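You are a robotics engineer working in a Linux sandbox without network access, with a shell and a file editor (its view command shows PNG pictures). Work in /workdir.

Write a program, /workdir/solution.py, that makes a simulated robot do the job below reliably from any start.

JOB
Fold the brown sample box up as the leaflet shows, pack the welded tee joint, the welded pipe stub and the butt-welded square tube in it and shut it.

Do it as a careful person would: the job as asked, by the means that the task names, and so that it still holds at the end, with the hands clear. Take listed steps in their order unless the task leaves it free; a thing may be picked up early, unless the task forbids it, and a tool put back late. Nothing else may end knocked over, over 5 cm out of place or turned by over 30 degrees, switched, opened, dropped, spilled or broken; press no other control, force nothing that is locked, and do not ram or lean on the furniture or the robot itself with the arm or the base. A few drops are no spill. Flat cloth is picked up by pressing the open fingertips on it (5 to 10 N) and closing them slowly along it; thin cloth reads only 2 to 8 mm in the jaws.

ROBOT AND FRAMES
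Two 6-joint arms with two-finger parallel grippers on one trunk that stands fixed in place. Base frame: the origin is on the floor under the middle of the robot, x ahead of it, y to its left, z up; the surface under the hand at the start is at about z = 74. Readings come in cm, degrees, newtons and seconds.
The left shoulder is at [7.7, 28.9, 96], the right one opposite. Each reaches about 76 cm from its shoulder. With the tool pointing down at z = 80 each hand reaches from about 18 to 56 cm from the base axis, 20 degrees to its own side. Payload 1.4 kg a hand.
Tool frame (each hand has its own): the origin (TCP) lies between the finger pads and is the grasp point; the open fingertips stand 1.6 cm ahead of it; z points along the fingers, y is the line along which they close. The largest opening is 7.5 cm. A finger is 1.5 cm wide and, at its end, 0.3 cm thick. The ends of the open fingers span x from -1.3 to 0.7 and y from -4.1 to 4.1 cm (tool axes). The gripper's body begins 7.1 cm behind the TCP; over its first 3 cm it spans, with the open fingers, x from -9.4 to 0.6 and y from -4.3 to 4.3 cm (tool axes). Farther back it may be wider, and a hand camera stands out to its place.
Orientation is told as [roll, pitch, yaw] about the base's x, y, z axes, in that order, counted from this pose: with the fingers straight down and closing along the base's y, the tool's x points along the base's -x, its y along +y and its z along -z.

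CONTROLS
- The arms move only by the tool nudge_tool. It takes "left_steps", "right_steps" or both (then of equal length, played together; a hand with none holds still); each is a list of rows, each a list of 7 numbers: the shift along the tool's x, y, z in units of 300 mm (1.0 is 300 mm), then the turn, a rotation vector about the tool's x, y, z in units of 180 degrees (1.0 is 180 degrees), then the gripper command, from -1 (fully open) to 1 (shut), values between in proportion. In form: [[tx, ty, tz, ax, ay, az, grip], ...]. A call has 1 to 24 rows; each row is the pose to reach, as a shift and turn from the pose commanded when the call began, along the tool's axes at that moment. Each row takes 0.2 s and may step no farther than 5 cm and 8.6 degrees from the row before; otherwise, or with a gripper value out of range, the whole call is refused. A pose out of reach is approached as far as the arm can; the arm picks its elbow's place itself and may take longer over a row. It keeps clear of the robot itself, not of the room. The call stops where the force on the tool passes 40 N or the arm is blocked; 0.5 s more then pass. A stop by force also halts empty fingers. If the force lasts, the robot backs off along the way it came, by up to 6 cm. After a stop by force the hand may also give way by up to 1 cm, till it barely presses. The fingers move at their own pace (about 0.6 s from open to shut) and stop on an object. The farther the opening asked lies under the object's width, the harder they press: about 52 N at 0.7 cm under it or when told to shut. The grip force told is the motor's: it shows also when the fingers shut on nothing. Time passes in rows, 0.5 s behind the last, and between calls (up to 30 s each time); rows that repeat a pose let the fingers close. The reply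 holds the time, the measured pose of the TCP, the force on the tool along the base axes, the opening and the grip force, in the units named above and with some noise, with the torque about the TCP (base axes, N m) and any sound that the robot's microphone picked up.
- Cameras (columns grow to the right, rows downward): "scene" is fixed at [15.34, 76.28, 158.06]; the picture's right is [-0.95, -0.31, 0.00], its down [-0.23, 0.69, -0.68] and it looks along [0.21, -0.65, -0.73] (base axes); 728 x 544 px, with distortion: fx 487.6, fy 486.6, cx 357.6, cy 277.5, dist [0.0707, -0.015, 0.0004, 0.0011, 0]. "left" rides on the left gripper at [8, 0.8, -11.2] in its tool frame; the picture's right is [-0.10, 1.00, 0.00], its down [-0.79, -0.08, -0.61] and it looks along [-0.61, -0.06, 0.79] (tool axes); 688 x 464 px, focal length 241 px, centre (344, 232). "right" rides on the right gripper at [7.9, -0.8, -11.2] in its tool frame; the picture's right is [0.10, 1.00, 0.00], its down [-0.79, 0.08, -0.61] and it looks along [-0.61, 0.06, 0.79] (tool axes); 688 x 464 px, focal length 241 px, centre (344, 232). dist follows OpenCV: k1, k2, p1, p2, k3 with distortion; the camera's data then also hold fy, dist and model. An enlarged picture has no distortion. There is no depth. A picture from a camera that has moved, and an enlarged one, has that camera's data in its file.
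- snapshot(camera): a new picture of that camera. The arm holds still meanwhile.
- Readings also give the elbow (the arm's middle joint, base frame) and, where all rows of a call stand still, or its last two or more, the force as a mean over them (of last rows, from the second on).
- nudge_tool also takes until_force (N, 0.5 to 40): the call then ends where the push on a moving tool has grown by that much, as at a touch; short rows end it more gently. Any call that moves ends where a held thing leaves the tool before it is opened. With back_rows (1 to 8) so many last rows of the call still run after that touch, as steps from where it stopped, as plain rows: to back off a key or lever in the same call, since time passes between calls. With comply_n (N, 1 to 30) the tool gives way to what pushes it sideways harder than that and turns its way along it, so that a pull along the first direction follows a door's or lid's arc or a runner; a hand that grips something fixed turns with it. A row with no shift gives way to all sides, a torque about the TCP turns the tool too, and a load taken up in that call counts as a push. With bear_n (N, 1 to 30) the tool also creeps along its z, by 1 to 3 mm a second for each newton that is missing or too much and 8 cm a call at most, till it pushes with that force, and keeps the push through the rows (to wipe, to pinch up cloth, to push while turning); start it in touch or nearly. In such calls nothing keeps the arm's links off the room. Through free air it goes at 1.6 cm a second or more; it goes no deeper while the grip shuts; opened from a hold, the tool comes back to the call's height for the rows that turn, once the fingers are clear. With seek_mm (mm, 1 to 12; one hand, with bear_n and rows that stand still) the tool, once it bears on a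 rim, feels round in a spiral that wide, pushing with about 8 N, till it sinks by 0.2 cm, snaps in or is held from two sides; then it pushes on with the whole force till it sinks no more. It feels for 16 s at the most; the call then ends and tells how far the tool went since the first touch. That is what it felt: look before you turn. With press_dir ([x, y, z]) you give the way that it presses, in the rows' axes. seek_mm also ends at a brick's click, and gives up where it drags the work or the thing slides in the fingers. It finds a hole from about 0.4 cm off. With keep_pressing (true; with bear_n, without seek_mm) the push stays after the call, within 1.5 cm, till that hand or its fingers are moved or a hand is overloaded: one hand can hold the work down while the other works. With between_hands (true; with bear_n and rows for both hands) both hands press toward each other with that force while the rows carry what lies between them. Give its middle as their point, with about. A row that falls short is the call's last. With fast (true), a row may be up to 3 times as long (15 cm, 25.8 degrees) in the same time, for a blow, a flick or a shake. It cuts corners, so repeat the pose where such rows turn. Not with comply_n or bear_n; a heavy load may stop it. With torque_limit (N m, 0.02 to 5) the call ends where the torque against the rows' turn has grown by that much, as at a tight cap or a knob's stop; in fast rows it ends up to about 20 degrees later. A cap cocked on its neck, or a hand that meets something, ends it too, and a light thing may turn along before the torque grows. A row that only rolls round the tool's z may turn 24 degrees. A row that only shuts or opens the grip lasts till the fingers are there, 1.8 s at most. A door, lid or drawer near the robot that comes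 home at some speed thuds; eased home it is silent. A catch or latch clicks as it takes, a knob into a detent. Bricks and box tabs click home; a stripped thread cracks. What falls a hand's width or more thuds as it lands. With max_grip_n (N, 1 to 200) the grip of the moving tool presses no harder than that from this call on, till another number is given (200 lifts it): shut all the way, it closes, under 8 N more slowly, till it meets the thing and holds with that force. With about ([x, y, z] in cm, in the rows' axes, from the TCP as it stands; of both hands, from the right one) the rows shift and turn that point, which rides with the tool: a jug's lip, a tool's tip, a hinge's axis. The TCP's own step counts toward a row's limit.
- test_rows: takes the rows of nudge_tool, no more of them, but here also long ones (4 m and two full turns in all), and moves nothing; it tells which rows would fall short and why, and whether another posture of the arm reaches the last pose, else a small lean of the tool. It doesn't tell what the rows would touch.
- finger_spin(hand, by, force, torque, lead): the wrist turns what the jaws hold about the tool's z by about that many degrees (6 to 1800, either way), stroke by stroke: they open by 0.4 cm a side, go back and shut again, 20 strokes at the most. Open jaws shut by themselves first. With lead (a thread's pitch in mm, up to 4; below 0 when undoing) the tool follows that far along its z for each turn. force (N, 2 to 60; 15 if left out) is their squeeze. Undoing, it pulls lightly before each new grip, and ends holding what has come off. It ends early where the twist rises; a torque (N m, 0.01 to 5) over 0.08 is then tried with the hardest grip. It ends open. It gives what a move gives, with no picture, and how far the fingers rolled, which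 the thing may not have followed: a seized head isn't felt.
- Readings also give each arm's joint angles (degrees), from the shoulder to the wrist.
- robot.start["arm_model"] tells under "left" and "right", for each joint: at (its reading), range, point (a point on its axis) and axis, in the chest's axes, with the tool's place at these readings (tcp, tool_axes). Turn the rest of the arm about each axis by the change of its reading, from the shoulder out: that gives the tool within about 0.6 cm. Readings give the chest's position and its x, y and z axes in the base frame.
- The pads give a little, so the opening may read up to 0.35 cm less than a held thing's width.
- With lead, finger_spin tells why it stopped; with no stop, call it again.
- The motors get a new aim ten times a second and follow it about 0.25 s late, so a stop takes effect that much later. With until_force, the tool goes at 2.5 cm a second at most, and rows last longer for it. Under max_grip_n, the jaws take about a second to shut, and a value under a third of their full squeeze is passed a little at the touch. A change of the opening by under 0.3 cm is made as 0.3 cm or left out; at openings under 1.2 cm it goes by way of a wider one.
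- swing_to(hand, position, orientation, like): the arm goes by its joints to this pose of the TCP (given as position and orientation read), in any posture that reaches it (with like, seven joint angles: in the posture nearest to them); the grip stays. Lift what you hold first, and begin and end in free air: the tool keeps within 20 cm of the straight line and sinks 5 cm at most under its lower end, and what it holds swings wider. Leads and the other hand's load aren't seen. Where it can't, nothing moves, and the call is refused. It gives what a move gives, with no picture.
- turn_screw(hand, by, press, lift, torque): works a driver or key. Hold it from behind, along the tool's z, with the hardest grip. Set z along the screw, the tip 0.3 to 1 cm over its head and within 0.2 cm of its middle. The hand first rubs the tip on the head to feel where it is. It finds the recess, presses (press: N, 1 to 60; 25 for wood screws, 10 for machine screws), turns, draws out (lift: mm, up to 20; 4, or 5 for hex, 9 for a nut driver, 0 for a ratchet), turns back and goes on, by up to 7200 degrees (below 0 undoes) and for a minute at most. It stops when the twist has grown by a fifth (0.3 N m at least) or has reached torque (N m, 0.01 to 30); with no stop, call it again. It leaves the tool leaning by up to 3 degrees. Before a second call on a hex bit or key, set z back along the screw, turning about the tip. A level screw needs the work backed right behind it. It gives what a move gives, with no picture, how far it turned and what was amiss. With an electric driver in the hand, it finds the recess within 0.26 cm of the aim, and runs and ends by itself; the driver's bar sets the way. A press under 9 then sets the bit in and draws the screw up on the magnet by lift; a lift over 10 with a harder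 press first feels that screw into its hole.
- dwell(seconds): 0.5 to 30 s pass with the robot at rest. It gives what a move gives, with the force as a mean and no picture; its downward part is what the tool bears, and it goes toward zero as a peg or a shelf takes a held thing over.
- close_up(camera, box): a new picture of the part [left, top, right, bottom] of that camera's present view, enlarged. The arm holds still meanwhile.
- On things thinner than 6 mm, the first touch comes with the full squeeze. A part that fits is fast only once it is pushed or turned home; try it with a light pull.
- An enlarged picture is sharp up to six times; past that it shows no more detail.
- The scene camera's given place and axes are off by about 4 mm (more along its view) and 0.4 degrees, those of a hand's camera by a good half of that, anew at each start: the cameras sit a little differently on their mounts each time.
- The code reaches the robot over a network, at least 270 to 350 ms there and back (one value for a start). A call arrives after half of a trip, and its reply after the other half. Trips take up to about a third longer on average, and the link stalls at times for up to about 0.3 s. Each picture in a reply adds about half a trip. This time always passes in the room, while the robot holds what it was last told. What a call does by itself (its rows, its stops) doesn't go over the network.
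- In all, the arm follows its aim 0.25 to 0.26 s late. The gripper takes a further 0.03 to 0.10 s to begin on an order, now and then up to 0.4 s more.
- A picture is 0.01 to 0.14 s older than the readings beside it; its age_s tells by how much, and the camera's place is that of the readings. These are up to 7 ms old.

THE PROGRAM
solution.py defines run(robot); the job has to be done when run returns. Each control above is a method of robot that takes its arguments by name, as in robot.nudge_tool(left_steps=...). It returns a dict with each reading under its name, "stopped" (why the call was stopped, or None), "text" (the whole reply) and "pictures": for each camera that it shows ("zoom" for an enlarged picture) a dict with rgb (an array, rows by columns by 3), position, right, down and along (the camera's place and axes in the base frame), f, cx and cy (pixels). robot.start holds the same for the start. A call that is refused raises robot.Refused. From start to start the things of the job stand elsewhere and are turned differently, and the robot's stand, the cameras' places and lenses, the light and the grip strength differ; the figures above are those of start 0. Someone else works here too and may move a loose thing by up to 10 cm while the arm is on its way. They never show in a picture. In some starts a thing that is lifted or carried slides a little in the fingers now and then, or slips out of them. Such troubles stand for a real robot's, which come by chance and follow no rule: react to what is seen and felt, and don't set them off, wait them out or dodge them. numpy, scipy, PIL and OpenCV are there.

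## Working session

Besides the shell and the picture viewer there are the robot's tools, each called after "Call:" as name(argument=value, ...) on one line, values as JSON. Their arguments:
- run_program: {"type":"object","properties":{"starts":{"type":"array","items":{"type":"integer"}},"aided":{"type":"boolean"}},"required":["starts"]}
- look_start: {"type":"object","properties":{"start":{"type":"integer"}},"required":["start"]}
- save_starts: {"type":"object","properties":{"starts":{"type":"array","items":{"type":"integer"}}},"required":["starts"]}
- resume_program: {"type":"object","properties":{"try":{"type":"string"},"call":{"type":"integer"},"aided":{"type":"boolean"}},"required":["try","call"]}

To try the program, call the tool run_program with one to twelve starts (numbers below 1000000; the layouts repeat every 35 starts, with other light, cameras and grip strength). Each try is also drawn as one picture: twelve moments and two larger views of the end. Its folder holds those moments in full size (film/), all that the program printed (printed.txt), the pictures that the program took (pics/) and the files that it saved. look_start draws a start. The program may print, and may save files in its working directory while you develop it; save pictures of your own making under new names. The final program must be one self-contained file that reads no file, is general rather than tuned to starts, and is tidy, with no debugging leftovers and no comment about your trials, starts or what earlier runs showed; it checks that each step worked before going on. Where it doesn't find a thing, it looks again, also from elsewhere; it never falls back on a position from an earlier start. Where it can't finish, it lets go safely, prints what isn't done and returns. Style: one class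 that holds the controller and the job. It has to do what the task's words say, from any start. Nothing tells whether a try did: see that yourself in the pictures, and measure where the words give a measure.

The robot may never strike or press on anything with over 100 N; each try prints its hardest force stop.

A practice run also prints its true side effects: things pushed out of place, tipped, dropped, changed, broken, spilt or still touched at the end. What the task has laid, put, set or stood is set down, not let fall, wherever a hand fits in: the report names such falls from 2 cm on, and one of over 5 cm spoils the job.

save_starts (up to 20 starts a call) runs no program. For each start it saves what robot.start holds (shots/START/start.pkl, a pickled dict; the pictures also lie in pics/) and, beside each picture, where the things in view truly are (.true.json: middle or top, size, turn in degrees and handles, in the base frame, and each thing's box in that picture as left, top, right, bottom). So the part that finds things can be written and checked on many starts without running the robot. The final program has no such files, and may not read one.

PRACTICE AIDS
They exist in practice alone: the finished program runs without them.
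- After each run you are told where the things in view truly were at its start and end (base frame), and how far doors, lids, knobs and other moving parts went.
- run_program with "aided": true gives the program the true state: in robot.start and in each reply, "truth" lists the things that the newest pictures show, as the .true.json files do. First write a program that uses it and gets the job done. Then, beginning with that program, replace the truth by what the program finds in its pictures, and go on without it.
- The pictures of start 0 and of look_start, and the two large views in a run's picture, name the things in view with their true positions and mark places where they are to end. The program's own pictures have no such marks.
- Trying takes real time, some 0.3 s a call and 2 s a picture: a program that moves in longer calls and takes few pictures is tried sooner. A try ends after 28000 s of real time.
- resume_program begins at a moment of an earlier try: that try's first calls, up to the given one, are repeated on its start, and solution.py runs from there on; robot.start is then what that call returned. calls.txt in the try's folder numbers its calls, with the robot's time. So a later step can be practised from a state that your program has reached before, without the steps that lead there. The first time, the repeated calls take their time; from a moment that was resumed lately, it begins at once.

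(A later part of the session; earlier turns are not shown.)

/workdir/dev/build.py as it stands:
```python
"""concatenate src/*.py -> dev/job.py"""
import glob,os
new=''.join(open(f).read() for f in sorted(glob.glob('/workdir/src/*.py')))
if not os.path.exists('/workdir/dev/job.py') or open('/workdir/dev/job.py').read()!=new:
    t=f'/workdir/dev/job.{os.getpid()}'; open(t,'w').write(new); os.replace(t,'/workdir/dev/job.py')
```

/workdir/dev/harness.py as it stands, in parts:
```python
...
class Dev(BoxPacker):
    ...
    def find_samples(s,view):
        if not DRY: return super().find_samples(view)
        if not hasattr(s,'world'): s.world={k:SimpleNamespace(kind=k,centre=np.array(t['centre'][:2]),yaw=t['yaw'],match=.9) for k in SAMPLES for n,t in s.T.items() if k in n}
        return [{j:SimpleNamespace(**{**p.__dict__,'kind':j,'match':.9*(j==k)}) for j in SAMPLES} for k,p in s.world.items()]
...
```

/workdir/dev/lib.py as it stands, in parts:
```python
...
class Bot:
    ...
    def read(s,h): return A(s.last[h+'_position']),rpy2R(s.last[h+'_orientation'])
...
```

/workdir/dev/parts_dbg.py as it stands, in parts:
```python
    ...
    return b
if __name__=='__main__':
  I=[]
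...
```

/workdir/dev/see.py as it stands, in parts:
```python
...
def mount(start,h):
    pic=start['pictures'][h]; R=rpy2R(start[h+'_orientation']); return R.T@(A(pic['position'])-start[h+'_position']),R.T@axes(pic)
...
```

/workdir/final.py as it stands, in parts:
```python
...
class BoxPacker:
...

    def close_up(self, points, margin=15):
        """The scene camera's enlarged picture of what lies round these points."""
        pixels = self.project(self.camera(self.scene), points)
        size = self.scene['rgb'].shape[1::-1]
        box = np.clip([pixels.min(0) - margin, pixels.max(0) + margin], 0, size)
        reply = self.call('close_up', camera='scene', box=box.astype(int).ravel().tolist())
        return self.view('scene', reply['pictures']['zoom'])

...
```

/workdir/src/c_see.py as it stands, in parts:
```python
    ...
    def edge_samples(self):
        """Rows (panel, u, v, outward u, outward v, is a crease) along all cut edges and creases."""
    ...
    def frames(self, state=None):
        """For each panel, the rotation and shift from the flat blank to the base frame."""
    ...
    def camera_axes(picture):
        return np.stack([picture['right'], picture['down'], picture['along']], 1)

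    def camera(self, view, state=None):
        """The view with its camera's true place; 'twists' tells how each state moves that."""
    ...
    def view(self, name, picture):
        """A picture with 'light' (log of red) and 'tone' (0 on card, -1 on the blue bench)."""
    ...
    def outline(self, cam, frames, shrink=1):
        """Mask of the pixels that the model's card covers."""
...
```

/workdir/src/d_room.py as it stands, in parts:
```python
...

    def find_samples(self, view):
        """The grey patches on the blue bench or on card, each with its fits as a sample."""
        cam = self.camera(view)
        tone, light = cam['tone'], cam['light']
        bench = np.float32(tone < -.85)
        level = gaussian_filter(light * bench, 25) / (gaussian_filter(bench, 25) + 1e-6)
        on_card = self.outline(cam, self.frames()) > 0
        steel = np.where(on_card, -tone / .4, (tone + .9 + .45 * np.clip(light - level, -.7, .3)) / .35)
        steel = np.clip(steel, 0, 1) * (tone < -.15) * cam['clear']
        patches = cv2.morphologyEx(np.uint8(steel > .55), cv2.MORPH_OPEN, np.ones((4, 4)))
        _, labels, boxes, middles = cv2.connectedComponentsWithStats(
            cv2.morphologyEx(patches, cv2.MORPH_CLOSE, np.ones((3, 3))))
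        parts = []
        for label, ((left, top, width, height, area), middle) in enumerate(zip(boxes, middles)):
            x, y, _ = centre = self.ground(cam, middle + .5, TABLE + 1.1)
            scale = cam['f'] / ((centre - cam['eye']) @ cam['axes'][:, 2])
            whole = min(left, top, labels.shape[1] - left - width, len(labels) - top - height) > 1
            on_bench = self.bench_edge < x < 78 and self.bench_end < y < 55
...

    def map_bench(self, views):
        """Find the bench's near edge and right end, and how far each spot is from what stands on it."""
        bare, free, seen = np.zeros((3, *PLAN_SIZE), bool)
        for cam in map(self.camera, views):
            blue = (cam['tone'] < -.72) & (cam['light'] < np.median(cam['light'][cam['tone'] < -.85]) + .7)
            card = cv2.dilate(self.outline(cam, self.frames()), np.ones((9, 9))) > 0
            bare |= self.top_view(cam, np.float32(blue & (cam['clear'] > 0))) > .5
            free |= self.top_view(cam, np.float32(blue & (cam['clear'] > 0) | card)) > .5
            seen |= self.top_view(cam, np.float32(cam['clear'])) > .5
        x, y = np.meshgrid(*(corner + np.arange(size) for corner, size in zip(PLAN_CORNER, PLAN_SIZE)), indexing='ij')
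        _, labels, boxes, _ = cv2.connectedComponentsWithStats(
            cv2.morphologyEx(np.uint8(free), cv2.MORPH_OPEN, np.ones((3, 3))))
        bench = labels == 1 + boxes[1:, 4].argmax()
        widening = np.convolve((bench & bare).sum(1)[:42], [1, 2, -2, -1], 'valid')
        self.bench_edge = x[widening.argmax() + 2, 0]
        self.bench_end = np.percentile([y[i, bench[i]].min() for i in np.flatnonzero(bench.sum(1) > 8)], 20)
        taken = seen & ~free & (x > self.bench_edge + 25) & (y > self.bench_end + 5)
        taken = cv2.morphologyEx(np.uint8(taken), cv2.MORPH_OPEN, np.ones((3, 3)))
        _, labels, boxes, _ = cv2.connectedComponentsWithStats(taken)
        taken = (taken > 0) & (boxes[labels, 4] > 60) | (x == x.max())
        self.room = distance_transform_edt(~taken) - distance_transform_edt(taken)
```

```bash
cd /workdir; python3 -c "
import cv2,numpy as np
d='runs/107_start134/pics/'
a=[cv2.imread(d+n) for n in ('496_right.png','527_right.png','536_right.png','543_zoom.png')]
a=[cv2.resize(x,(688,464)) for x in a]
cv2.imwrite('/tmp/a.png',np.vstack([np.hstack(a[:2]),np.hstack(a[2:])]))"; cat runs/107_start134/pics/496_right.json | tr -d ' \n'; echo; cat runs/107_start134/pics/536_right.json | tr -d ' \n'; ls runs/107_start134/*.pkl | tr '\n' ' '; sed -n 1,80p dev/harness.py
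```

```text
{"position":[32.28,-28.96,92.71],"right":[-0.9456,-0.3253,0.0054],"down":[-0.212,0.6285,0.7483],"along":[-0.2469,0.7064,-0.6634],"f":241.3,"cx":344.0,"cy":232.0,"age_s":0.026}
{"position":[25.66,-9.24,92.54],"right":[0.9451,0.3249,-0.0367],"down":[0.2299,-0.5808,0.7809],"along":[0.2324,-0.7464,-0.6235],"f":241.3,"cx":344.0,"cy":232.0,"age_s":0.042}runs/107_start134/mark_129.pkl runs/107_start134/mark_157.pkl runs/107_start134/mark_178.pkl runs/107_start134/mark_191.pkl runs/107_start134/mark_204.pkl runs/107_start134/mark_222.pkl runs/107_start134/mark_361.pkl runs/107_start134/mark_385.pkl runs/107_start134/mark_441.pkl runs/107_start134/mark_532.pkl runs/107_start134/mark_549.pkl runs/107_start134/mark_568.pkl runs/107_start134/mark_7.pkl runs/107_start134/mark_86.pkl runs/107_start134/view_011.pkl runs/107_start134/view_020.pkl runs/107_start134/view_032.pkl runs/107_start134/view_035.pkl runs/107_start134/view_043.pkl runs/107_start134/view_046.pkl runs/107_start134/view_055.pkl runs/107_start134/view_064.pkl runs/107_start134/view_076.pkl runs/107_start134/view_086.pkl runs/107_start134/view_091.pkl runs/107_start134/view_101.pkl runs/107_start134/view_106.pkl runs/107_start134/view_114.pkl runs/107_start134/view_119.pkl runs/107_start134/view_129.pkl runs/107_start134/view_134.pkl runs/107_start134/view_144.pkl runs/107_start134/view_147.pkl runs/107_start134/view_157.pkl runs/107_start134/view_160.pkl runs/107_start134/view_169.pkl runs/107_start134/view_175.pkl runs/107_start134/view_181.pkl runs/107_start134/view_191.pkl runs/107_start134/view_222.pkl runs/107_start134/view_227.pkl runs/107_start134/view_236.pkl runs/107_start134/view_245.pkl runs/107_start134/view_254.pkl runs/107_start134/view_267.pkl runs/107_start134/view_276.pkl runs/107_start134/view_285.pkl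 runs/107_start134/view_288.pkl runs/107_start134/view_297.pkl runs/107_start134/view_306.pkl runs/107_start134/view_315.pkl runs/107_start134/view_319.pkl runs/107_start134/view_327.pkl runs/107_start134/view_331.pkl runs/107_start134/view_340.pkl runs/107_start134/view_352.pkl runs/107_start134/view_361.pkl runs/107_start134/view_364.pkl runs/107_start134/view_373.pkl runs/107_start134/view_385.pkl runs/107_start134/view_388.pkl runs/107_start134/view_396.pkl runs/107_start134/view_401.pkl runs/107_start134/view_407.pkl runs/107_start134/view_417.pkl runs/107_start134/view_423.pkl runs/107_start134/view_430.pkl runs/107_start134/view_441.pkl runs/107_start134/view_451.pkl runs/107_start134/view_461.pkl runs/107_start134/view_471.pkl runs/107_start134/view_481.pkl runs/107_start134/view_491.pkl runs/107_start134/view_509.pkl runs/107_start134/view_525.pkl runs/107_start134/view_536.pkl runs/107_start134/view_543.pkl runs/107_start134/view_549.pkl runs/107_start134/view_568.pkl import sys,pickle,os,time,json; sys.path.insert(0,'/workdir/dev')
import runpy; runpy.run_path('/workdir/dev/build.py')
from job import *
import job
np.set_printoptions(precision=2,suppress=True,linewidth=200)
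SHORT={n:''.join(w[0] for w in n.split()).upper() for n in NAMES}
VERBOSE,FIX=False,True
DRY=bool(os.environ.get('DRY'))
class Dev(BoxPacker):
    def __init__(s,robot,resume=None):
        s.n=0; s.T={}; s.k=0; s.log=[]
        if resume:
            run,name=resume
            if not os.path.exists(f'/workdir/runs/{run}/mark_{name}.pkl'):
                V,d=pickle.load(open(f'/workdir/runs/{run}/view_{name:03d}.pkl','rb')); s.__dict__.update(d); s.edges=s.edge_samples(); s.reply=s.reply|{'pictures':{}}
                s.scene={**pickle.load(open(f"/workdir/shots/{int(run.split('start')[1])%35}/start.pkl",'rb'))['pictures']['scene'],'name':'scene'} if 'scene' not in d else d['scene']
                BoxPacker.track(s,[s.view(v['name'],v) for v in V])
            else: s.__dict__.update(pickle.load(open(f'/workdir/runs/{run}/mark_{name}.pkl','rb')))
            s.packed=dict(s.packed); s.tried=getattr(s,'tried',Counter()); s.confused=False; s.robot=robot; s.log=[]; s.clicks=getattr(s,'clicks',0); s.edges=s.edge_samples()
            if DRY: robot.resume(s)
        else: super().__init__(robot)
        s.take(robot.start)
    def take(s,r):
        for t in r.get('truth') or []: s.T[t['name'].replace('brown sample box ','')]=t
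    def mark(s,name):
        print('MARK',name,'call',s.n,'t',s.reply['t'])
        if DRY: return
        pickle.dump({k:v for k,v in s.__dict__.items() if k not in('robot','log')}|{'reply':s.reply|{'pictures':{}}},open(f'mark_{s.n}.pkl','wb'))
    def call(s,name,**k):
        if s.n>s.cap and not DRY: raise TimeoutError
        s.n+=1; r=super().call(name,**k); s.take(r)
        if r.get('stopped'): print('STOPPED',s.n,r['stopped'][:70])
        for l in r.get('text','').split('\n'):
            if l and not l.startswith(('t:','left_','right_','chest','left joints','right joints','taken','stop')) and 'its own' not in l: print('NOTE',s.n,l[:200])
        return r
    def move(s,ways,step=3.,turn=7.,hold=0,**k):
        P={h:s.rows(h,w,step,turn) for h,w in ways.items()}; n=max(map(len,P.values()))
        cur={h:(P[h]+P[h][-1:]*n)[:n] if h in P else [(*s.command[h],s.jaws[h])]*n for h in HANDS}
        B={h:[s.body(h,*x) for x in cur[h][::2]+cur[h][-1:]] for h in HANDS}
        g=min(s.gap(a,b) for a,b in zip(*B.values())); m=min(s.freedom(h,p,R) for h in P for p,R,_ in P[h])
        pl=min((np.linalg.norm(np.maximum(0,np.maximum(vec(-15,-43,86)-b[:-9,:3],b[:-9,:3]-vec(15,43,92))),axis=1)-b[:-9,3]).min() for h in P for b in B[h])
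        if g<.5 or m<1 or pl<1: print(f'WARN call {s.n+1} gap {g:.1f} joint {m:.0f} plat {pl:.1f}')
        return super().move(ways,step,turn,hold,**k)
    def aim(s,hand,point,R,at=TIP,push=None): return super().aim(hand,point,R,at,None if DRY else push)
    def freedom(s,hand,p,R):
        q,spare=s.joints_for(hand,p,R); return min((q-JOINT_RANGE[:,0]).min(),(JOINT_RANGE[:,1]-q).min(),8*spare)
    def truth(s):
        b=s.T.get('brown sample box')
        if not b:
            e=s.est(); last=getattr(s,'last_est',''); s.last_est=e
            return '' if e==last else '~'+e
        return ' '.join(f"{SHORT[n]}={s.T[n]['now']:.0f}" for n in NAMES[1:] if n in s.T and abs(s.T[n]['now'])>=1.5 and (s.show is None or SHORT[n] in s.show))+f" |{b['centre'][0]},{b['centre'][1]},{b['yaw']:.0f}"+(f" tilt {b['tilt']} z{b['centre'][2]}" if b['tilt'] else '')
    def est(s): return ' '.join(f"{SHORT[n]}={s.angle(n):.0f}" for n in NAMES[1:] if abs(s.angle(n))>=1.5)+' |%.1f,%.1f,%.1f'%tuple(s.state[BOX])
    def note(s,tag,hand=None,*more):
        if DRY and not tag.startswith('cho'): return
        o=f"w{s.width(hand):.2f} g{s.reply[hand+'_gripper_force']:.0f} F{np.round(s.reply[hand+'_force']).astype(int)}" if hand else ''
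        if hand and s.tips:
            p,R=s.tool(hand); B,t=(x[0] for x in s.frames())
            o+=' tips '+' '.join(str(np.round((p+R@(PAD+Y*k*s.width(hand)/2)-t)@B+[0,0,.15],1)) for k in(-1,1))+' z'+str(np.round(R[:,2]@B,2))
        print(f'[{s.n}] {tag}',o,*[np.round(m,2) if not isinstance(m,str) else m for m in more],*(() if tag.startswith('cho') else ('T:',s.truth())))
    def overlay(s,view,tag=''):
        cam=s.camera(view); im=view['rgb'].copy(); e,px,_,_,on=s.visible_edges(cam,s.frames(),s.edges)
        for p,o in zip(px,on): cv2.circle(im,(int(p[0]),int(p[1])),1,(255,0,0) if o else (0,255,0),-1)
        cv2.putText(im,tag,(4,18),0,.6,(255,255,0),2); return im[...,::-1]
    def errors(s):
        b=s.T.get('brown sample box')
        if not b or not hasattr(s,'gauge'): return np.zeros(3),{}
        d=s.state[BOX]-s.gauge-np.r_[b['centre'][:2],b['yaw']]; d[2]=wrap(d[2])
        return d,{n:s.angle(n)-s.T[n]['now'] for n in NAMES[1:] if n in s.T}
    def track(s,views):
        if DRY: return [100]*len(views)
        pickle.dump(([{k:x for k,x in v.items() if k not in('light','tone')} for v in views],{k:v for k,v in s.__dict__.items() if k not in('robot','log','scene')}|{'scene':s.scene|{'rgb':np.zeros(s.scene['rgb'].shape[:2]+(0,))},'reply':s.reply|{'pictures':0}}),open(f'view_{s.n:03d}.pkl','wb'))
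        t=time.process_time(); m=super().track(views); t=time.process_time()-t; d,e=s.errors()
        cv2.imwrite(f'ov_{s.n:03d}.png',np.hstack([cv2.resize(i,(i.shape[1]*464//i.shape[0],464)) for i in (s.overlay(v,f'{s.n}') for v in views)]))
        bad=abs(d[:2]).max()>.9 or abs(d[2])>2.5 or any(abs(x)>9 for x in e.values())
        if bad or VERBOSE: print(f'[{s.n}] look {list(map(int,m))}',np.round(d,1),*[f'{SHORT[n]}{x:+.0f}' for n,x in e.items() if abs(x)>2.5],'BAD'*int(bad))
        if bad and FIX: s.cheat()
        return m
    def peek(s,hand):
        if s.peeking and not DRY: s.call('snapshot',camera=hand)
```

View /tmp/a.png

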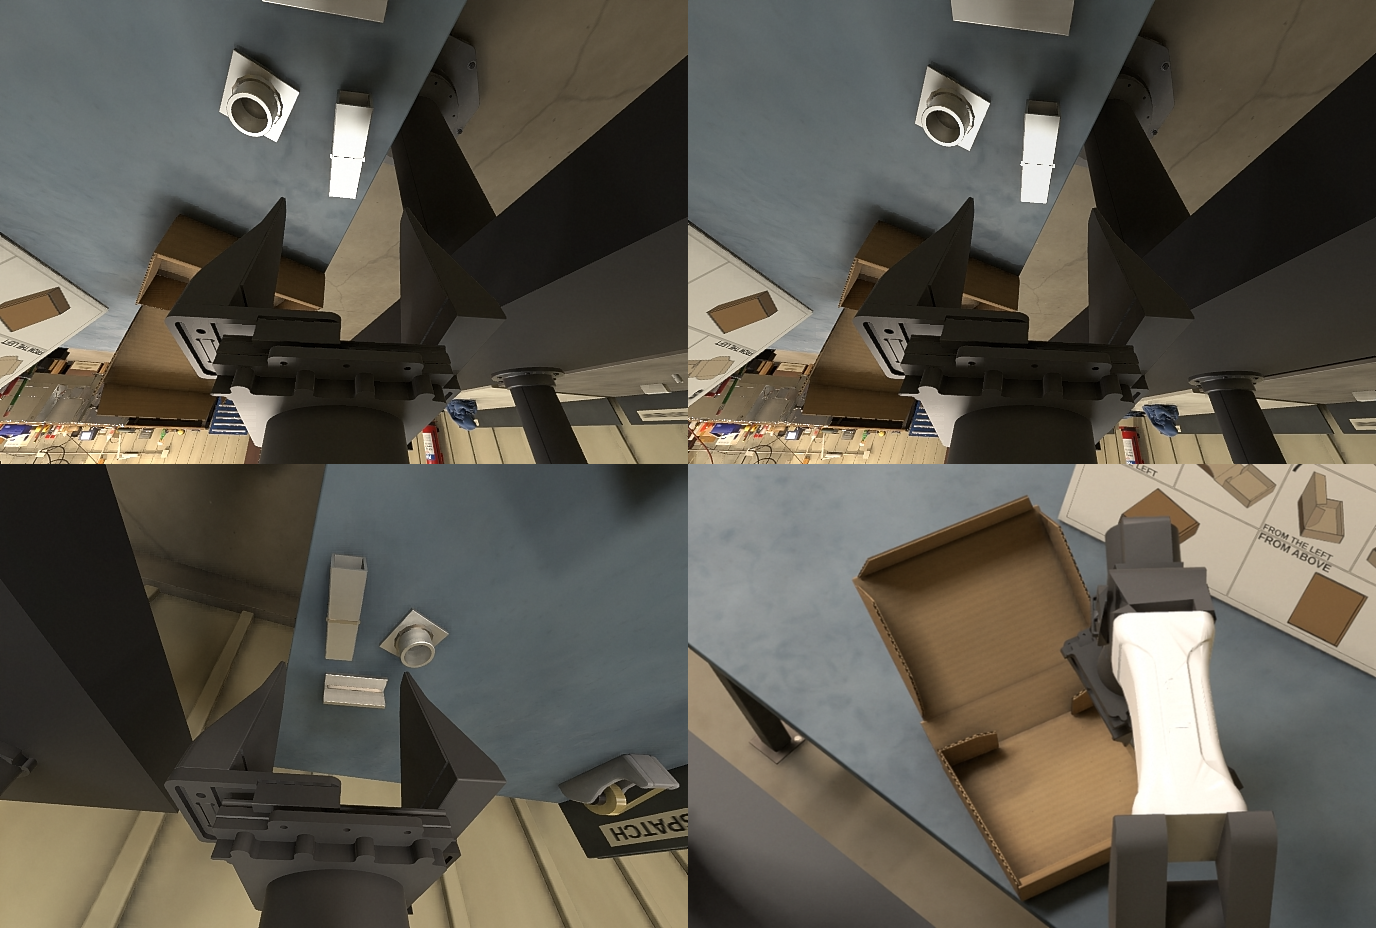

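```bash
cd /workdir; sed -n 92,125p src/c_see.py; sed -n 40,48p src/b_arm.py; cat > dev/hover_replay.py <<'EOF'
import sys,glob; sys.path.insert(0,'/workdir/dev')
from harness import *
from PIL import Image
def load(run,view,pic):
    V,d=pickle.load(open(f'/workdir/runs/{run}/view_{view:03d}.pkl','rb')); b=Dev.__new__(Dev); b.__dict__.update(d); b.edges=b.edge_samples()
    j=json.load(open(f'/workdir/runs/{run}/pics/{pic}.json')); j['rgb']=np.array(Image.open(f'/workdir/runs/{run}/pics/{pic}.png').convert('RGB'))
    h=pic.split('_')[1]; off,M=b.mount[h]; R=b.camera_axes(j)@M.T; u,_,v=np.linalg.svd(R); R=u@v; p=np.array(j['position'])-R@off
    old=b.reading
    b.reading=lambda hand:(p,R) if hand==h else old(hand)
    return b,b.view(h,j)
if __name__=='__main__':
    ims=[]
    for pic in sys.argv[3:]:
        b,v=load(sys.argv[1],int(sys.argv[2]),pic)
        print(pic,b.bench_edge,[{k:(np.round(f.centre,1).tolist(),round(float(f.match),2)) for k,f in fits.items()} for fits in b.find_samples(v)])
        cam=b.camera(v); tone,light=cam['tone'],cam['light']; bench=np.float32(tone<-.85)
        level=gaussian_filter(light*bench,25)/(gaussian_filter(bench,25)+1e-6); on_card=b.outline(cam,b.frames())>0
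        steel=np.where(on_card,-tone/.4,(tone+.9+.45*np.clip(light-level,-.7,.3))/.35); steel=np.clip(steel,0,1)*(tone<-.15)*cam['clear']
        ims.append(np.hstack([v['rgb'][...,::-1],np.uint8(np.dstack([steel]*3)*255)]))
    cv2.imwrite('/tmp/a.png',np.vstack(ims))
EOF
python3 dev/hover_replay.py 107_start134 451 496_right 536_right
```

```text
    @staticmethod
    def camera_axes(picture):
        return np.stack([picture['right'], picture['down'], picture['along']], 1)

    def camera(self, view, state=None):
        """The view with its camera's true place; 'twists' tells how each state moves that."""
        state = self.state if state is None else state
        name, twists = view['name'], np.zeros((STATES, 6))
        if name == 'scene':
            eye = view['position'] + state[SCENE[:3]]
            axes = rot(state[SCENE[3:]]) @ self.camera_axes(view)
            twists[SCENE] = self.free_twists(np.eye(3), eye)
        else:
            offset, mount = self.mount[name]
            R = Rotation.from_matrix(self.camera_axes(view) @ mount.T).as_matrix()
            p, R, joints, places = self.truly(name, view['position'] - R @ offset, R, state)
            errors = state[ARM[name]]
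            eye, axes = p + R @ (offset + errors[9:12]), R @ rot(errors[12:]) @ mount
            twists[ARM[name]] = np.vstack([self.twist(joints, places), np.eye(3, 6),
                                           self.free_twists(R.T, eye)])
            view = {**view, 'tool': (p, R)}
        return {**view, 'eye': eye, 'axes': axes, 'twists': twists}

    @staticmethod
    def twist(axis, through):
        """Velocity at the origin and spin of a turn by one degree."""
        return np.radians(np.concatenate([np.cross(through, axis), axis], -1))

    def free_twists(self, axes, centre):
        return np.vstack([np.c_[axes, np.zeros((3, 3))], self.twist(axes, centre)])

    @staticmethod
    def project(cam, points):
        return wrist + 4.4 * R[:, 0] + 16.63 * R[:, 2], R, axes, places

    def reading(self, hand):
        angles = self.reply[f'{hand}_orientation']
        return (np.array(self.reply[f'{hand}_position']),
                Rotation.from_euler('xyz', angles, degrees=True).as_matrix() @ DOWN)

    def truly(self, hand, p, R, state=None):
        """Where the tool really is when it reads p and R."""
496_right 25 [{'tee joint': ([36.2, -19.4], 0.57), 'pipe stub': ([35.8, -20.6], 0.71), 'square tube': ([36.0, -19.1], 0.59)}, {'tee joint': ([27.4, -23.6], 0.31), 'pipe stub': ([28.1, -21.0], 0.34), 'square tube': ([29.4, -22.2], 0.35)}]
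536_right 25 [{'tee joint': ([28.8, -19.4], 0.6), 'pipe stub': ([28.3, -18.6], 0.51), 'square tube': ([28.5, -19.5], 0.96)}, {'tee joint': ([36.6, -21.0], 0.71), 'pipe stub': ([35.7, -20.6], 0.96), 'square tube': ([35.7, -21.9], 0.7)}, {'tee joint': ([32.8, -29.2], 0.96), 'pipe stub': ([32.8, -28.8], 0.58), 'square tube': ([33.0, -28.3], 0.88)}]
```

View /tmp/a.png

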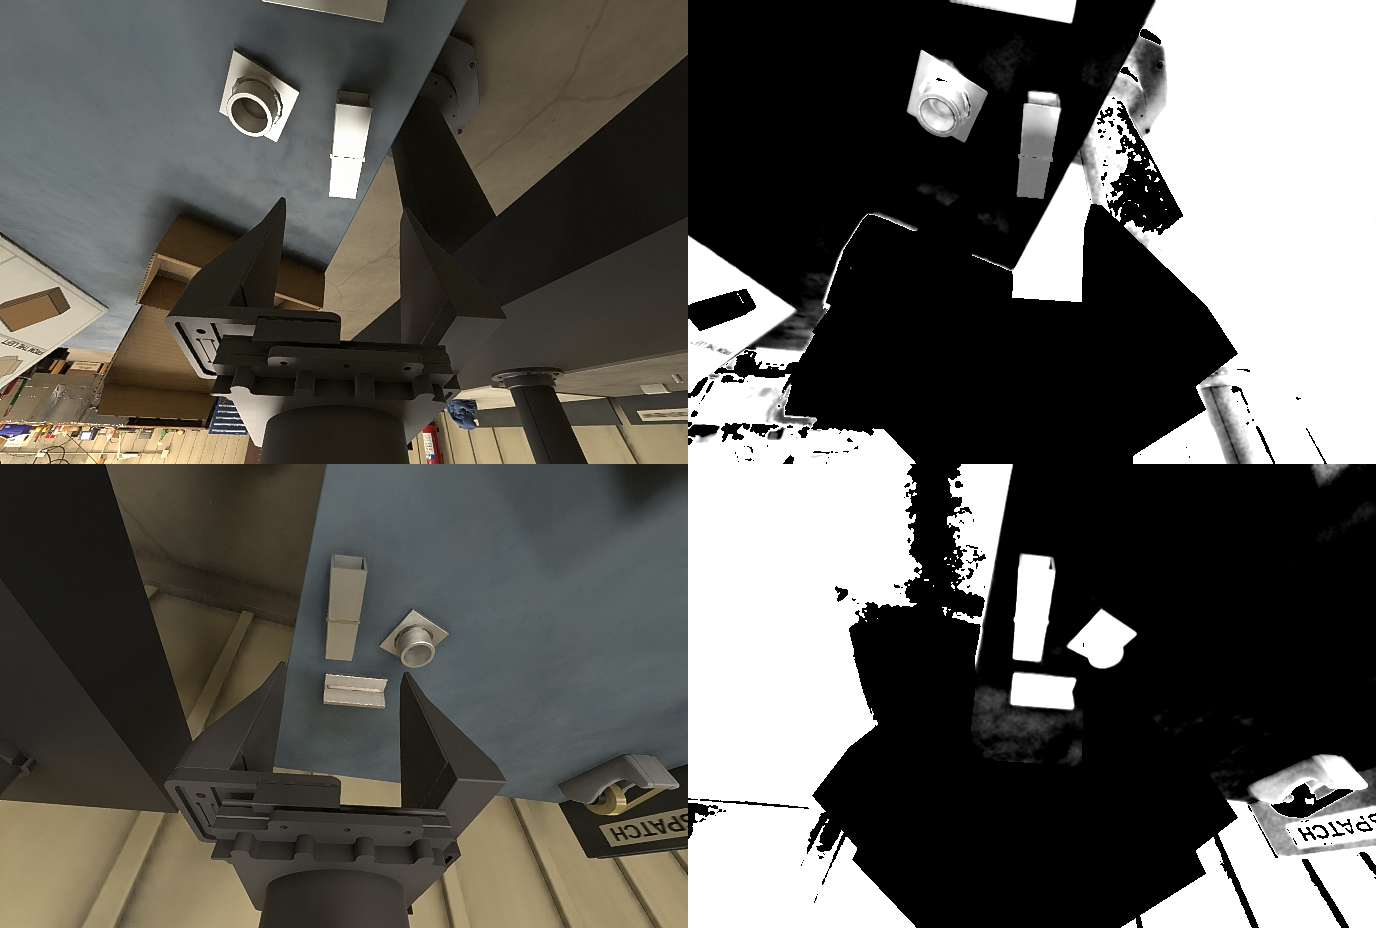

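```bash
cd /workdir; cat > /tmp/t.py <<'EOF'
import sys; sys.path.insert(0,'/workdir/dev')
from hover_replay import *
for pic in ('496_right','527_right','536_right'):
    b,v=load('107_start134',451,pic)
    rgb=v['rgb'].astype(float)+4; w=np.log(rgb[...,0]/rgb[...,2]); card=np.median(w-v['tone']*.64)
    print(pic,'card',round(card,2))
    for n,(x,y) in dict(tube=(348,170),tube2=(352,120),bench=(150,100),bench2=(310,150),floor=(600,60),box=(200,230)).items():
        print('  ',n,v['rgb'][y,x],round(float(v['tone'][y,x]),2),round(float(v['light'][y,x]),2))
EOF
python3 /tmp/t.py
```

```text
496_right card 0.56
   tube [255 255 254] -0.87 5.55
   tube2 [215 212 198] -0.76 5.39
   bench [103 111 112] -1.01 4.67
   bench2 [106 110 110] -0.94 4.7
   floor [90 80 61] -0.31 4.53
   box [45 34 18] 0.43 3.89
527_right card 0.56
   tube [236 236 235] -0.87 5.48
   tube2 [194 190 178] -0.75 5.29
   bench [ 95 102 103] -1.01 4.6
   bench2 [92 97 97] -0.96 4.56
   floor [82 73 56] -0.31 4.46
   box [36 26 12] 0.52 3.72
536_right card 0.5
   tube [136 126 103] -0.37 4.95
   tube2 [132 124 107] -0.47 4.91
   bench [66 58 45] -0.2 4.24
   bench2 [64 71 73] -0.99 4.22
   floor [75 83 86] -0.99 4.37
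   box [62 52 31] 0.16 4.22
```

```bash
cd /workdir; python3 - <<'EOF'
p='src/d_room.py'; s=open(p).read()
old="""        steel = np.clip(steel, 0, 1) * (tone < -.15) * cam['clear']
"""
new="""        glare = (light > 5.25) & (light - level > .55)          # has lost its colour
        steel = np.clip(steel + glare, 0, 1) * (tone < -.15) * cam['clear']
"""
assert old in s; open(p,'w').write(s.replace(old,new))
EOF
cat > dev/sample_regress.py <<'EOF'
import sys,glob; sys.path.insert(0,'/workdir/dev')
from hover_replay import *
import re,textwrap
from multiprocessing import Pool
src=open('/workdir/src_old17/d_room.py').read()
body=src[src.index('    def find_samples'):src.index('    def map_bench')]
ns=dict(vars(job)); exec(textwrap.dedent(body),ns); old_find=ns['find_samples']
def one(a):
    run,view,pic=a
    try:
        if 'zoom' in pic:
            V,d=pickle.load(open(f'/workdir/runs/{run}/view_{view:03d}.pkl','rb')); b=Dev.__new__(Dev); b.__dict__.update(d); b.edges=b.edge_samples()
            j=json.load(open(f'/workdir/runs/{run}/pics/{pic}.json')); j['rgb']=np.array(Image.open(f'/workdir/runs/{run}/pics/{pic}.png').convert('RGB')); v=b.view('scene',j)
        else: b,v=load(run,view,pic)
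        def s(F): return sorted((k,round(float(m),2)) for k,m in (max(((k,f.match) for k,f in fits.items()),key=lambda x:x[1]) for fits in F) if m>.3)
        o,n=s(old_find(b,v)),s(b.find_samples(v))
        return run,pic,o,n
    except Exception as e: return run,pic,'err',repr(e)
jobs=[]
for run in sorted(glob.glob('/workdir/runs/10[67]_*')):
    run=run.split('/')[-1]
    calls=[(int(l.split()[0]),l.split()[-1]) for l in open(f'/workdir/runs/{run}/calls.txt') if l.split()[0].isdigit() and l.split()[-1] in('snapshot','close_up')]
    pics=[p.split('/')[-1][:-4] for p in sorted(glob.glob(f'/workdir/runs/{run}/pics/*.png'))][3:]
    views=sorted(int(f[-7:-4]) for f in glob.glob(f'/workdir/runs/{run}/view_*.pkl'))
    for (c,kind),pic in zip(calls,pics):
        if c in views or c+1 in views or 'left' in pic or 'scene' in pic: continue
        jobs.append((run,min(views,key=lambda v:abs(v-c)),pic))
print(len(jobs))
with Pool(4) as P:
    for run,pic,o,n in P.imap(one,jobs):
        if o!=n: print(run,pic,o,'->',n)
EOF
time python3 dev/sample_regress.py
```

```text
108
106_start107 007_right [('tee joint', 0.86)] -> [('tee joint', 0.91)]
106_start107 008_zoom [('pipe stub', 0.92), ('square tube', 0.94), ('tee joint', 0.75)] -> [('pipe stub', 0.93), ('square tube', 0.94), ('tee joint', 0.75)]
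106_start107 011_right [('square tube', 0.88), ('tee joint', 0.9)] -> [('square tube', 0.88), ('tee joint', 0.95)]
106_start107 034_right [('square tube', 0.88), ('tee joint', 0.91)] -> [('square tube', 0.88), ('tee joint', 0.94)]
106_start107 049_right [('pipe stub', 0.48), ('tee joint', 0.89)] -> [('pipe stub', 0.53), ('tee joint', 0.89)]
106_start113 008_right [('tee joint', 0.87)] -> [('tee joint', 0.89)]
106_start113 013_right [('pipe stub', 0.95), ('tee joint', 0.78)] -> [('pipe stub', 0.95), ('tee joint', 0.94)]
106_start113 028_right [('pipe stub', 0.52), ('tee joint', 0.91)] -> [('pipe stub', 0.56), ('tee joint', 0.91)]
106_start113 532_right [('pipe stub', 0.71), ('square tube', 0.36), ('tee joint', 0.93)] -> [('pipe stub', 0.73), ('square tube', 0.36), ('tee joint', 0.93)]
106_start121 526_right [('square tube', 0.63)] -> [('square tube', 0.73)]
106_start126 013_right [('pipe stub', 0.79)] -> [('pipe stub', 0.89)]
106_start126 461_right [('square tube', 0.4), ('tee joint', 0.72)] -> [('square tube', 0.4), ('tee joint', 0.88)]
107_start108 007_right [('pipe stub', 0.76), ('square tube', 0.77), ('tee joint', 0.82)] -> [('pipe stub', 0.78), ('square tube', 0.77), ('tee joint', 0.82)]
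107_start115 007_right [('pipe stub', 0.6), ('tee joint', 0.85)] -> [('pipe stub', 0.6), ('tee joint', 0.89)]
107_start115 026_right [('square tube', 0.45), ('tee joint', 0.89)] -> [('square tube', 0.46), ('tee joint', 0.9)]
107_start115 645_right [('pipe stub', 0.92), ('square tube', 0.78), ('tee joint', 0.96)] -> [('pipe stub', 0.92), ('square tube', 0.79), ('tee joint', 0.96)]
107_start115 663_right [('pipe stub', 0.68), ('square tube', 0.51), ('square tube', 0.52), ('square tube', 0.87)] -> [('pipe stub', 0.68), ('square tube', 0.51), ('square tube', 0.52), ('square tube', 0.88)]
107_start129 008_right [('pipe stub', 0.77), ('square tube', 0.81), ('tee joint', 0.82)] -> [('pipe stub', 0.77), ('square tube', 0.81), ('tee joint', 0.92)]
107_start129 013_right [('pipe stub', 0.85), ('tee joint', 0.81)] -> [('pipe stub', 0.85), ('tee joint', 0.93)]
107_start129 050_right [('pipe stub', 0.9), ('square tube', 0.84)] -> [('pipe stub', 0.9), ('square tube', 0.94)]
107_start134 008_right [('pipe stub', 0.88), ('square tube', 0.84), ('tee joint', 0.92)] -> [('pipe stub', 0.88), ('square tube', 0.87), ('tee joint', 0.93)]
107_start134 496_right [('pipe stub', 0.71), ('square tube', 0.35)] -> [('pipe stub', 0.86), ('square tube', 0.67)]
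107_start134 503_zoom [('pipe stub', 0.9), ('square tube', 0.89), ('tee joint', 0.77)] -> [('pipe stub', 0.9), ('square tube', 0.89), ('tee joint', 0.78)]
107_start134 507_right [('pipe stub', 0.67)] -> [('pipe stub', 0.84), ('square tube', 0.44)]
107_start134 517_right [('pipe stub', 0.74)] -> [('pipe stub', 0.89), ('square tube', 0.64)]
107_start134 527_right [('pipe stub', 0.68)] -> [('pipe stub', 0.46), ('pipe stub', 0.85)]
real	0m25.391s
user	0m48.410s
sys	0m0.610s
```

```bash
cd /workdir; python3 - <<'EOF'
p='src/d_room.py'; s=open(p).read()
old="""        bench = np.float32(tone < -.85)
"""
new="""        bright = light > max(5.2, np.median(light[tone < -.85]) + .55)
        bench = np.float32((tone < -.85) & ~bright)
"""
assert old in s; s=s.replace(old,new)
old="""        glare = (light > 5.25) & (light - level > .55)          # has lost its colour
"""
new="""        glare = bright & (light - level > .5)                   # has lost its colour
"""
assert old in s; s=s.replace(old,new)
open(p,'w').write(s)
EOF
time python3 dev/sample_regress.py
```

```text
108
106_start107 007_right [('tee joint', 0.86)] -> [('tee joint', 0.92)]
106_start107 008_zoom [('pipe stub', 0.92), ('square tube', 0.94), ('tee joint', 0.75)] -> [('pipe stub', 0.93), ('square tube', 0.94), ('tee joint', 0.75)]
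106_start107 011_right [('square tube', 0.88), ('tee joint', 0.9)] -> [('square tube', 0.88), ('tee joint', 0.95)]
106_start107 034_right [('square tube', 0.88), ('tee joint', 0.91)] -> [('square tube', 0.88), ('tee joint', 0.95)]
106_start107 049_right [('pipe stub', 0.48), ('tee joint', 0.89)] -> [('pipe stub', 0.53), ('tee joint', 0.9)]
106_start113 008_right [('tee joint', 0.87)] -> [('tee joint', 0.9)]
106_start113 013_right [('pipe stub', 0.95), ('tee joint', 0.78)] -> [('pipe stub', 0.95), ('tee joint', 0.95)]
106_start113 028_right [('pipe stub', 0.52), ('tee joint', 0.91)] -> [('pipe stub', 0.56), ('tee joint', 0.91)]
106_start113 532_right [('pipe stub', 0.71), ('square tube', 0.36), ('tee joint', 0.93)] -> [('pipe stub', 0.73), ('square tube', 0.36), ('tee joint', 0.93)]
106_start121 526_right [('square tube', 0.63)] -> [('square tube', 0.76)]
106_start126 013_right [('pipe stub', 0.79)] -> [('pipe stub', 0.89)]
106_start126 461_right [('square tube', 0.4), ('tee joint', 0.72)] -> [('square tube', 0.43), ('tee joint', 0.89)]
107_start108 007_right [('pipe stub', 0.76), ('square tube', 0.77), ('tee joint', 0.82)] -> [('pipe stub', 0.78), ('square tube', 0.77), ('tee joint', 0.83)]
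107_start115 007_right [('pipe stub', 0.6), ('tee joint', 0.85)] -> [('pipe stub', 0.61), ('tee joint', 0.89)]
107_start115 011_right [('tee joint', 0.91)] -> [('tee joint', 0.92)]
107_start115 026_right [('square tube', 0.45), ('tee joint', 0.89)] -> [('square tube', 0.46), ('tee joint', 0.9)]
107_start115 645_right [('pipe stub', 0.92), ('square tube', 0.78), ('tee joint', 0.96)] -> [('pipe stub', 0.92), ('square tube', 0.79), ('tee joint', 0.96)]
107_start115 663_right [('pipe stub', 0.68), ('square tube', 0.51), ('square tube', 0.52), ('square tube', 0.87)] -> [('pipe stub', 0.68), ('square tube', 0.51), ('square tube', 0.52), ('square tube', 0.89)]
107_start115 665_right [('pipe stub', 0.76), ('square tube', 0.63), ('square tube', 0.69), ('square tube', 0.85)] -> [('pipe stub', 0.76), ('square tube', 0.63), ('square tube', 0.69), ('square tube', 0.88)]
107_start129 008_right [('pipe stub', 0.77), ('square tube', 0.81), ('tee joint', 0.82)] -> [('pipe stub', 0.77), ('square tube', 0.81), ('tee joint', 0.93)]
107_start129 013_right [('pipe stub', 0.85), ('tee joint', 0.81)] -> [('pipe stub', 0.85), ('tee joint', 0.94)]
107_start129 050_right [('pipe stub', 0.9), ('square tube', 0.84)] -> [('pipe stub', 0.9), ('square tube', 0.94)]
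107_start134 008_right [('pipe stub', 0.88), ('square tube', 0.84), ('tee joint', 0.92)] -> [('pipe stub', 0.89), ('square tube', 0.87), ('tee joint', 0.93)]
107_start134 009_zoom [('pipe stub', 0.93), ('square tube', 0.91), ('tee joint', 0.84)] -> [('pipe stub', 0.93), ('square tube', 0.91), ('tee joint', 0.85)]
107_start134 496_right [('pipe stub', 0.71), ('square tube', 0.35)] -> [('pipe stub', 0.91), ('square tube', 0.92)]
107_start134 503_zoom [('pipe stub', 0.9), ('square tube', 0.89), ('tee joint', 0.77)] -> [('pipe stub', 0.91), ('square tube', 0.9), ('tee joint', 0.78)]
107_start134 507_right [('pipe stub', 0.67)] -> [('pipe stub', 0.89), ('square tube', 0.92)]
107_start134 514_zoom [('pipe stub', 0.91), ('square tube', 0.89), ('tee joint', 0.82)] -> [('pipe stub', 0.92), ('square tube', 0.89), ('tee joint', 0.82)]
107_start134 517_right [('pipe stub', 0.74)] -> [('pipe stub', 0.91), ('square tube', 0.92)]
107_start134 524_zoom [('pipe stub', 0.88), ('square tube', 0.88), ('tee joint', 0.81)] -> [('pipe stub', 0.88), ('square tube', 0.89), ('tee joint', 0.82)]
107_start134 527_right [('pipe stub', 0.68)] -> [('pipe stub', 0.89), ('square tube', 0.92)]
107_start134 534_zoom [('pipe stub', 0.9), ('square tube', 0.9), ('tee joint', 0.83)] -> [('pipe stub', 0.91), ('square tube', 0.9), ('tee joint', 0.84)]
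107_start134 571_right [('pipe stub', 0.43), ('square tube', 0.49), ('square tube', 0.49), ('square tube', 0.69), ('square tube', 0.72), ('tee joint', 0.55), ('tee joint', 0.87)] -> [('pipe stub', 0.43), ('square tube', 0.49), ('square tube', 0.49), ('square tube', 0.69), ('square tube', 0.72), ('tee joint', 0.55), ('tee joint', 0.88)]
real	0m25.430s
user	0m48.790s
sys	0m0.594s
```

```bash
cd /workdir; for r in 106_start107 106_start113 106_start121 107_start115 107_start129; do echo == $r; grep -B3 -A4 "STOPPED" runs/$r/printed.txt | cut -c1-170 | grep -v "^--" | head -60; done | head -170
```

```text
== 106_start107
[7] stock  T: ~ |37.1,23.5,-20.4
[9] hover w7.50 g0 F[1 0 1] tee joint (180, 0, 0) [-0.22  0.33] 0.0 0.9 T: 
[13] taken w0.43 g52 F[1 0 0] [-0.01  0.06  0.16] T: 
STOPPED 14 stopped in row 4 (right hand): the held thing left the tool; the comma
move the samples aside: the tee joint slipped from the fingers
[20] resync w7.50 g0 F[ 0  0 -2] T: 
[25] resync w7.50 g0 F[0 0 0] T: 
[27] hover w7.50 g0 F[-1  1  0] tee joint (180, 0, 0) [-0.06 -0.  ] 0.0 0.91 T: 
[305] closed w5.12 g10 F[-5  1 18] T: 
[306] rolled w4.03 g3 F[-3  0  8] T: 
[309] broken  T: ~FW=90 WT=89 IW=91 LS=90 LFE=90 LBE=95 LLW=20 RS=89 RFE=90 RBE=94 |40.1,19.3,-14.8
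STOPPED 314 stopped in row 7 (left hand): the held thing left the tool; the comman
STOPPED 315 stopped in row 2 (left hand): the force on the tool passed its limit a
[315] grabbed w2.99 g0 F[0 1 3] 1.58 T: 
fold up the lid wings: the left lid wing was missed
[320] choose  5.4 [ 40.64  19.37 -16.01]
[320] chose  left ('left lid wing', -1.5, -1, 120) None 5.4
== 106_start113
[86] rolled w4.79 g0 F[ 3  0 10] T: 
[89] broken  T: ~RS=7 |42.8,24.9,-2.0
[94] closed w6.12 g11 F[ 6  0 18] T: 
STOPPED 95 stopped in row 8 (left hand): the force on the tool passed its limit a
[95] rolled w5.26 g0 F[0 0 0] T: 
[98] broken  T: ~RS=10 |42.0,25.0,-2.3
[103] closed w6.16 g16 F[ 4  0 18] T: 
STOPPED 104 stopped in row 9 (left hand): the held thing left the tool; the comman
[105] rolled w4.57 g0 F[ 3 -2 12] T: 
[108] broken  T: ~RS=16 |40.7,25.2,-2.6
[113] grabbed w0.65 g27 F[4 0 7] 1.49 T: 
[115] top w0.22 g55 F[ 1 -1  8] T: 
== 106_start121
[71] choose  8.24 [42.59 10.34 34.26]
[71] chose  left ('right side', 0, -1, 147) None 8.24
[79] closed w6.53 g13 F[ 6  2 21] T: ~LS=79 |42.6,10.4,34.3
STOPPED 80 stopped in row 10 (left hand): the force on the tool passed its limit 
[80] rolled w5.76 g0 F[ 2 -1 -1] T: 
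[83] broken  T: ~LS=79 RS=12 |42.4,10.3,34.1
STOPPED 88 stopped in row 5 (left hand): the force on the tool passed its limit a
[88] grabbed w4.77 g0 F[ 4 -2  1] 1.1 T: 
fold the sides up: the right side was missed
[93] resync w7.48 g0 F[1 0 0] T: 
[96] choose  8.17 [42.13 10.11 33.72]
[524] lid w6.03 g0 F[-5  2  0] tips [-0.7 -1.1 19.1] [-0.8  4.  15.8] z[ 0.34 -0.51 -0.79] T: 
[525] lid w5.17 g1 F[0 0 1] tips [-0.7 -0.7 18.3] [-0.8  3.8 15.9] z[ 0.34 -0.44 -0.83] T: 
[526] lid w3.98 g6 F[ 2 -1  3] tips [-0.8  0.  17.6] [-0.8  3.7 16. ] z[ 0.34 -0.37 -0.86] T: 
STOPPED 529 stopped in row 5 (left hand): the held thing left the tool; the comman
[530] lid w3.92 g3 F[-3  4  7] tips [-0.6 -2.6 14.6] [-0.6  1.4 14.7] z[ 0.36  0.02 -0.93] T: 
[531] lid w3.96 g6 F[-5  8 11] tips [-0.3 -2.  12.3] [-0.3  1.7 13.9] z[ 0.39  0.37 -0.84] T: 
[532] lid w4.00 g7 F[-2 10 15] tips [ 0.5 -2.4 10.2] [ 0.5  0.6 12.9] z[ 0.41  0.61 -0.68] T: 
shut the lid: the flap does not go in
[624] lid w6.03 g1 F[-4  3  0] tips [-1.   0.  18.4] [-1.1  5.1 15.1] z[ 0.33 -0.5  -0.8 ] T: 
[625] lid w5.21 g1 F[0 0 2] tips [-1.   0.5 17.6] [-1.   5.1 15.2] z[ 0.33 -0.44 -0.84] T: 
[626] lid w4.29 g6 F[-5  2  2] tips [-1.   1.3 16.8] [-1.   5.2 15.1] z[ 0.33 -0.37 -0.87] T: 
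STOPPED 629 stopped in row 3 (left hand): the held thing left the tool; the comman
[630] lid w3.87 g3 F[-2  7  7] tips [-0.1 -1.3 14.8] [-0.1  2.6 15. ] z[ 0.38  0.07 -0.92] T: 
[631] lid w3.89 g4 F[-3 11  7] tips [ 0.2 -3.  11.9] [ 0.2  0.7 13.3] z[ 0.39  0.33 -0.86] T: 
[632] lid w3.96 g8 F[ 0 11 16] tips [ 0.8 -3.  11.3] [ 0.8  0.1 13.7] z[ 0.4   0.57 -0.72] T: 
shut the lid: the flap does not go in
== 107_start115
[149] closed w6.17 g13 F[-4 -3 20] T: ~RS=91 |46.3,27.7,33.9
[150] rolled w4.98 g0 F[-2 -1  8] T: 
[153] broken  T: ~LS=14 RS=90 |46.4,27.7,33.9
STOPPED 158 stopped in row 3 (left hand): the force on the tool passed its limit a
[158] grabbed w5.12 g0 F[2 0 0] 1.27 T: 
fold the sides up: the left side was missed
[163] resync w7.50 g0 F[-1  0 -1] T: 
[166] choose  5.35 [46.49 27.86 34.12]
[166] chose  left ('left side', -5, 1, 120) None 5.35
STOPPED 175 stopped in row 6 (left hand): the held thing left the tool; the comman
[176] grabbed w0.00 g40 F[0 1 0] 1.12 T: ~LS=12 RS=86 |46.5,27.8,34.1
fold the sides up: the left side was missed
[181] resync w7.48 g0 F[1 0 0] T: 
[184] choose  4.85 [47.56 29.03 34.66]
[193] closed w6.45 g14 F[-4 -4 21] T: ~LS=10 RS=86 |47.5,29.0,34.7
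[194] rolled w5.06 g3 F[-1 -4 10] T: 
[197] broken  T: ~LS=23 RS=86 |48.4,29.6,35.6
STOPPED 202 stopped in row 3 (left hand): the force on the tool passed its limit a
[202] grabbed w4.94 g0 F[1 0 1] 2.06 T: 
fold the sides up: the left side was missed
[207] resync w7.50 g0 F[ 0  0 -1] T: 
[210] choose  5.33 [48.58 29.78 35.97]
[655] lid w6.57 g0 F[-2  0  1] tips [-0.6 -0.8 19.8] [-0.7  4.5 15.8] z[ 0.35 -0.56 -0.75] T: 
[656] lid w6.01 g0 F[-2  1  1] tips [-0.6 -0.6 19.1] [-0.7  4.5 15.9] z[ 0.34 -0.5  -0.8 ] T: 
[657] lid w4.87 g1 F[-4  1  2] tips [-0.6  0.1 18. ] [-0.7  4.4 15.8] z[ 0.34 -0.43 -0.84] T: 
STOPPED 658 stopped in row 2 (left hand): the held thing left the tool; the comman
[659] lid w3.76 g4 F[0 2 5] tips [-0.7  0.9 17.3] [-0.7  4.4 16. ] z[ 0.35 -0.34 -0.88] T: 
[662] lid w3.76 g4 F[-6  5  3] tips [-0.6 -2.8 13.7] [-0.6  0.9 13.8] z[ 0.35  0.02 -0.94] T: 
[663] lid w3.78 g5 F[ 2 -4  5] tips [-0.7 -4.8 10.1] [-0.6 -1.2 11.2] z[ 0.35  0.27 -0.89] T: 
[664] lid w3.82 g8 F[-3  5  4] tips [-0.7 -5.6  6. ] [-0.6 -2.4  8.1] z[ 0.35  0.51 -0.78] T: 
== 107_start129
[337] closed w4.88 g14 F[-5  0 20] T: 
[338] rolled w4.16 g3 F[-1  2 10] T: 
[341] broken  T: ~FW=90 WT=89 IW=91 LS=89 LFE=90 LBE=92 LLW=23 RS=89 RFE=90 RBE=94 RLW=92 |37.3,13.2,-7.5
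STOPPED 346 stopped in row 5 (left hand): the force on the tool passed its limit a
[346] grabbed w3.36 g4 F[-4  0  4] 1.81 T: 
fold up the lid wings: the left lid wing was missed
[351] choose  8.85 [37.27 13.22 -7.83]
[351] chose  left ('left lid wing', 1.5, -1, 120) None 8.85
[353] resync w7.50 g0 F[0 0 2] T: ~FW=90 WT=89 IW=91 LS=89 LFE=90 LBE=92 LLW=21 RS=89 RFE=90 RBE=94 RLW=91 |37.3,13.2,-7.8
STOPPED 361 stopped in row 6 (left hand): the force on the tool passed its limit a
[361] grabbed w3.02 g2 F[-1 -1  2] 1.62 T: 
fold up the lid wings: the left lid wing was missed
[366] choose  8.39 [37.43 13.19 -8.09]
[366] chose  left ('left lid wing', -1.5, 1, 120) None 8.39
```

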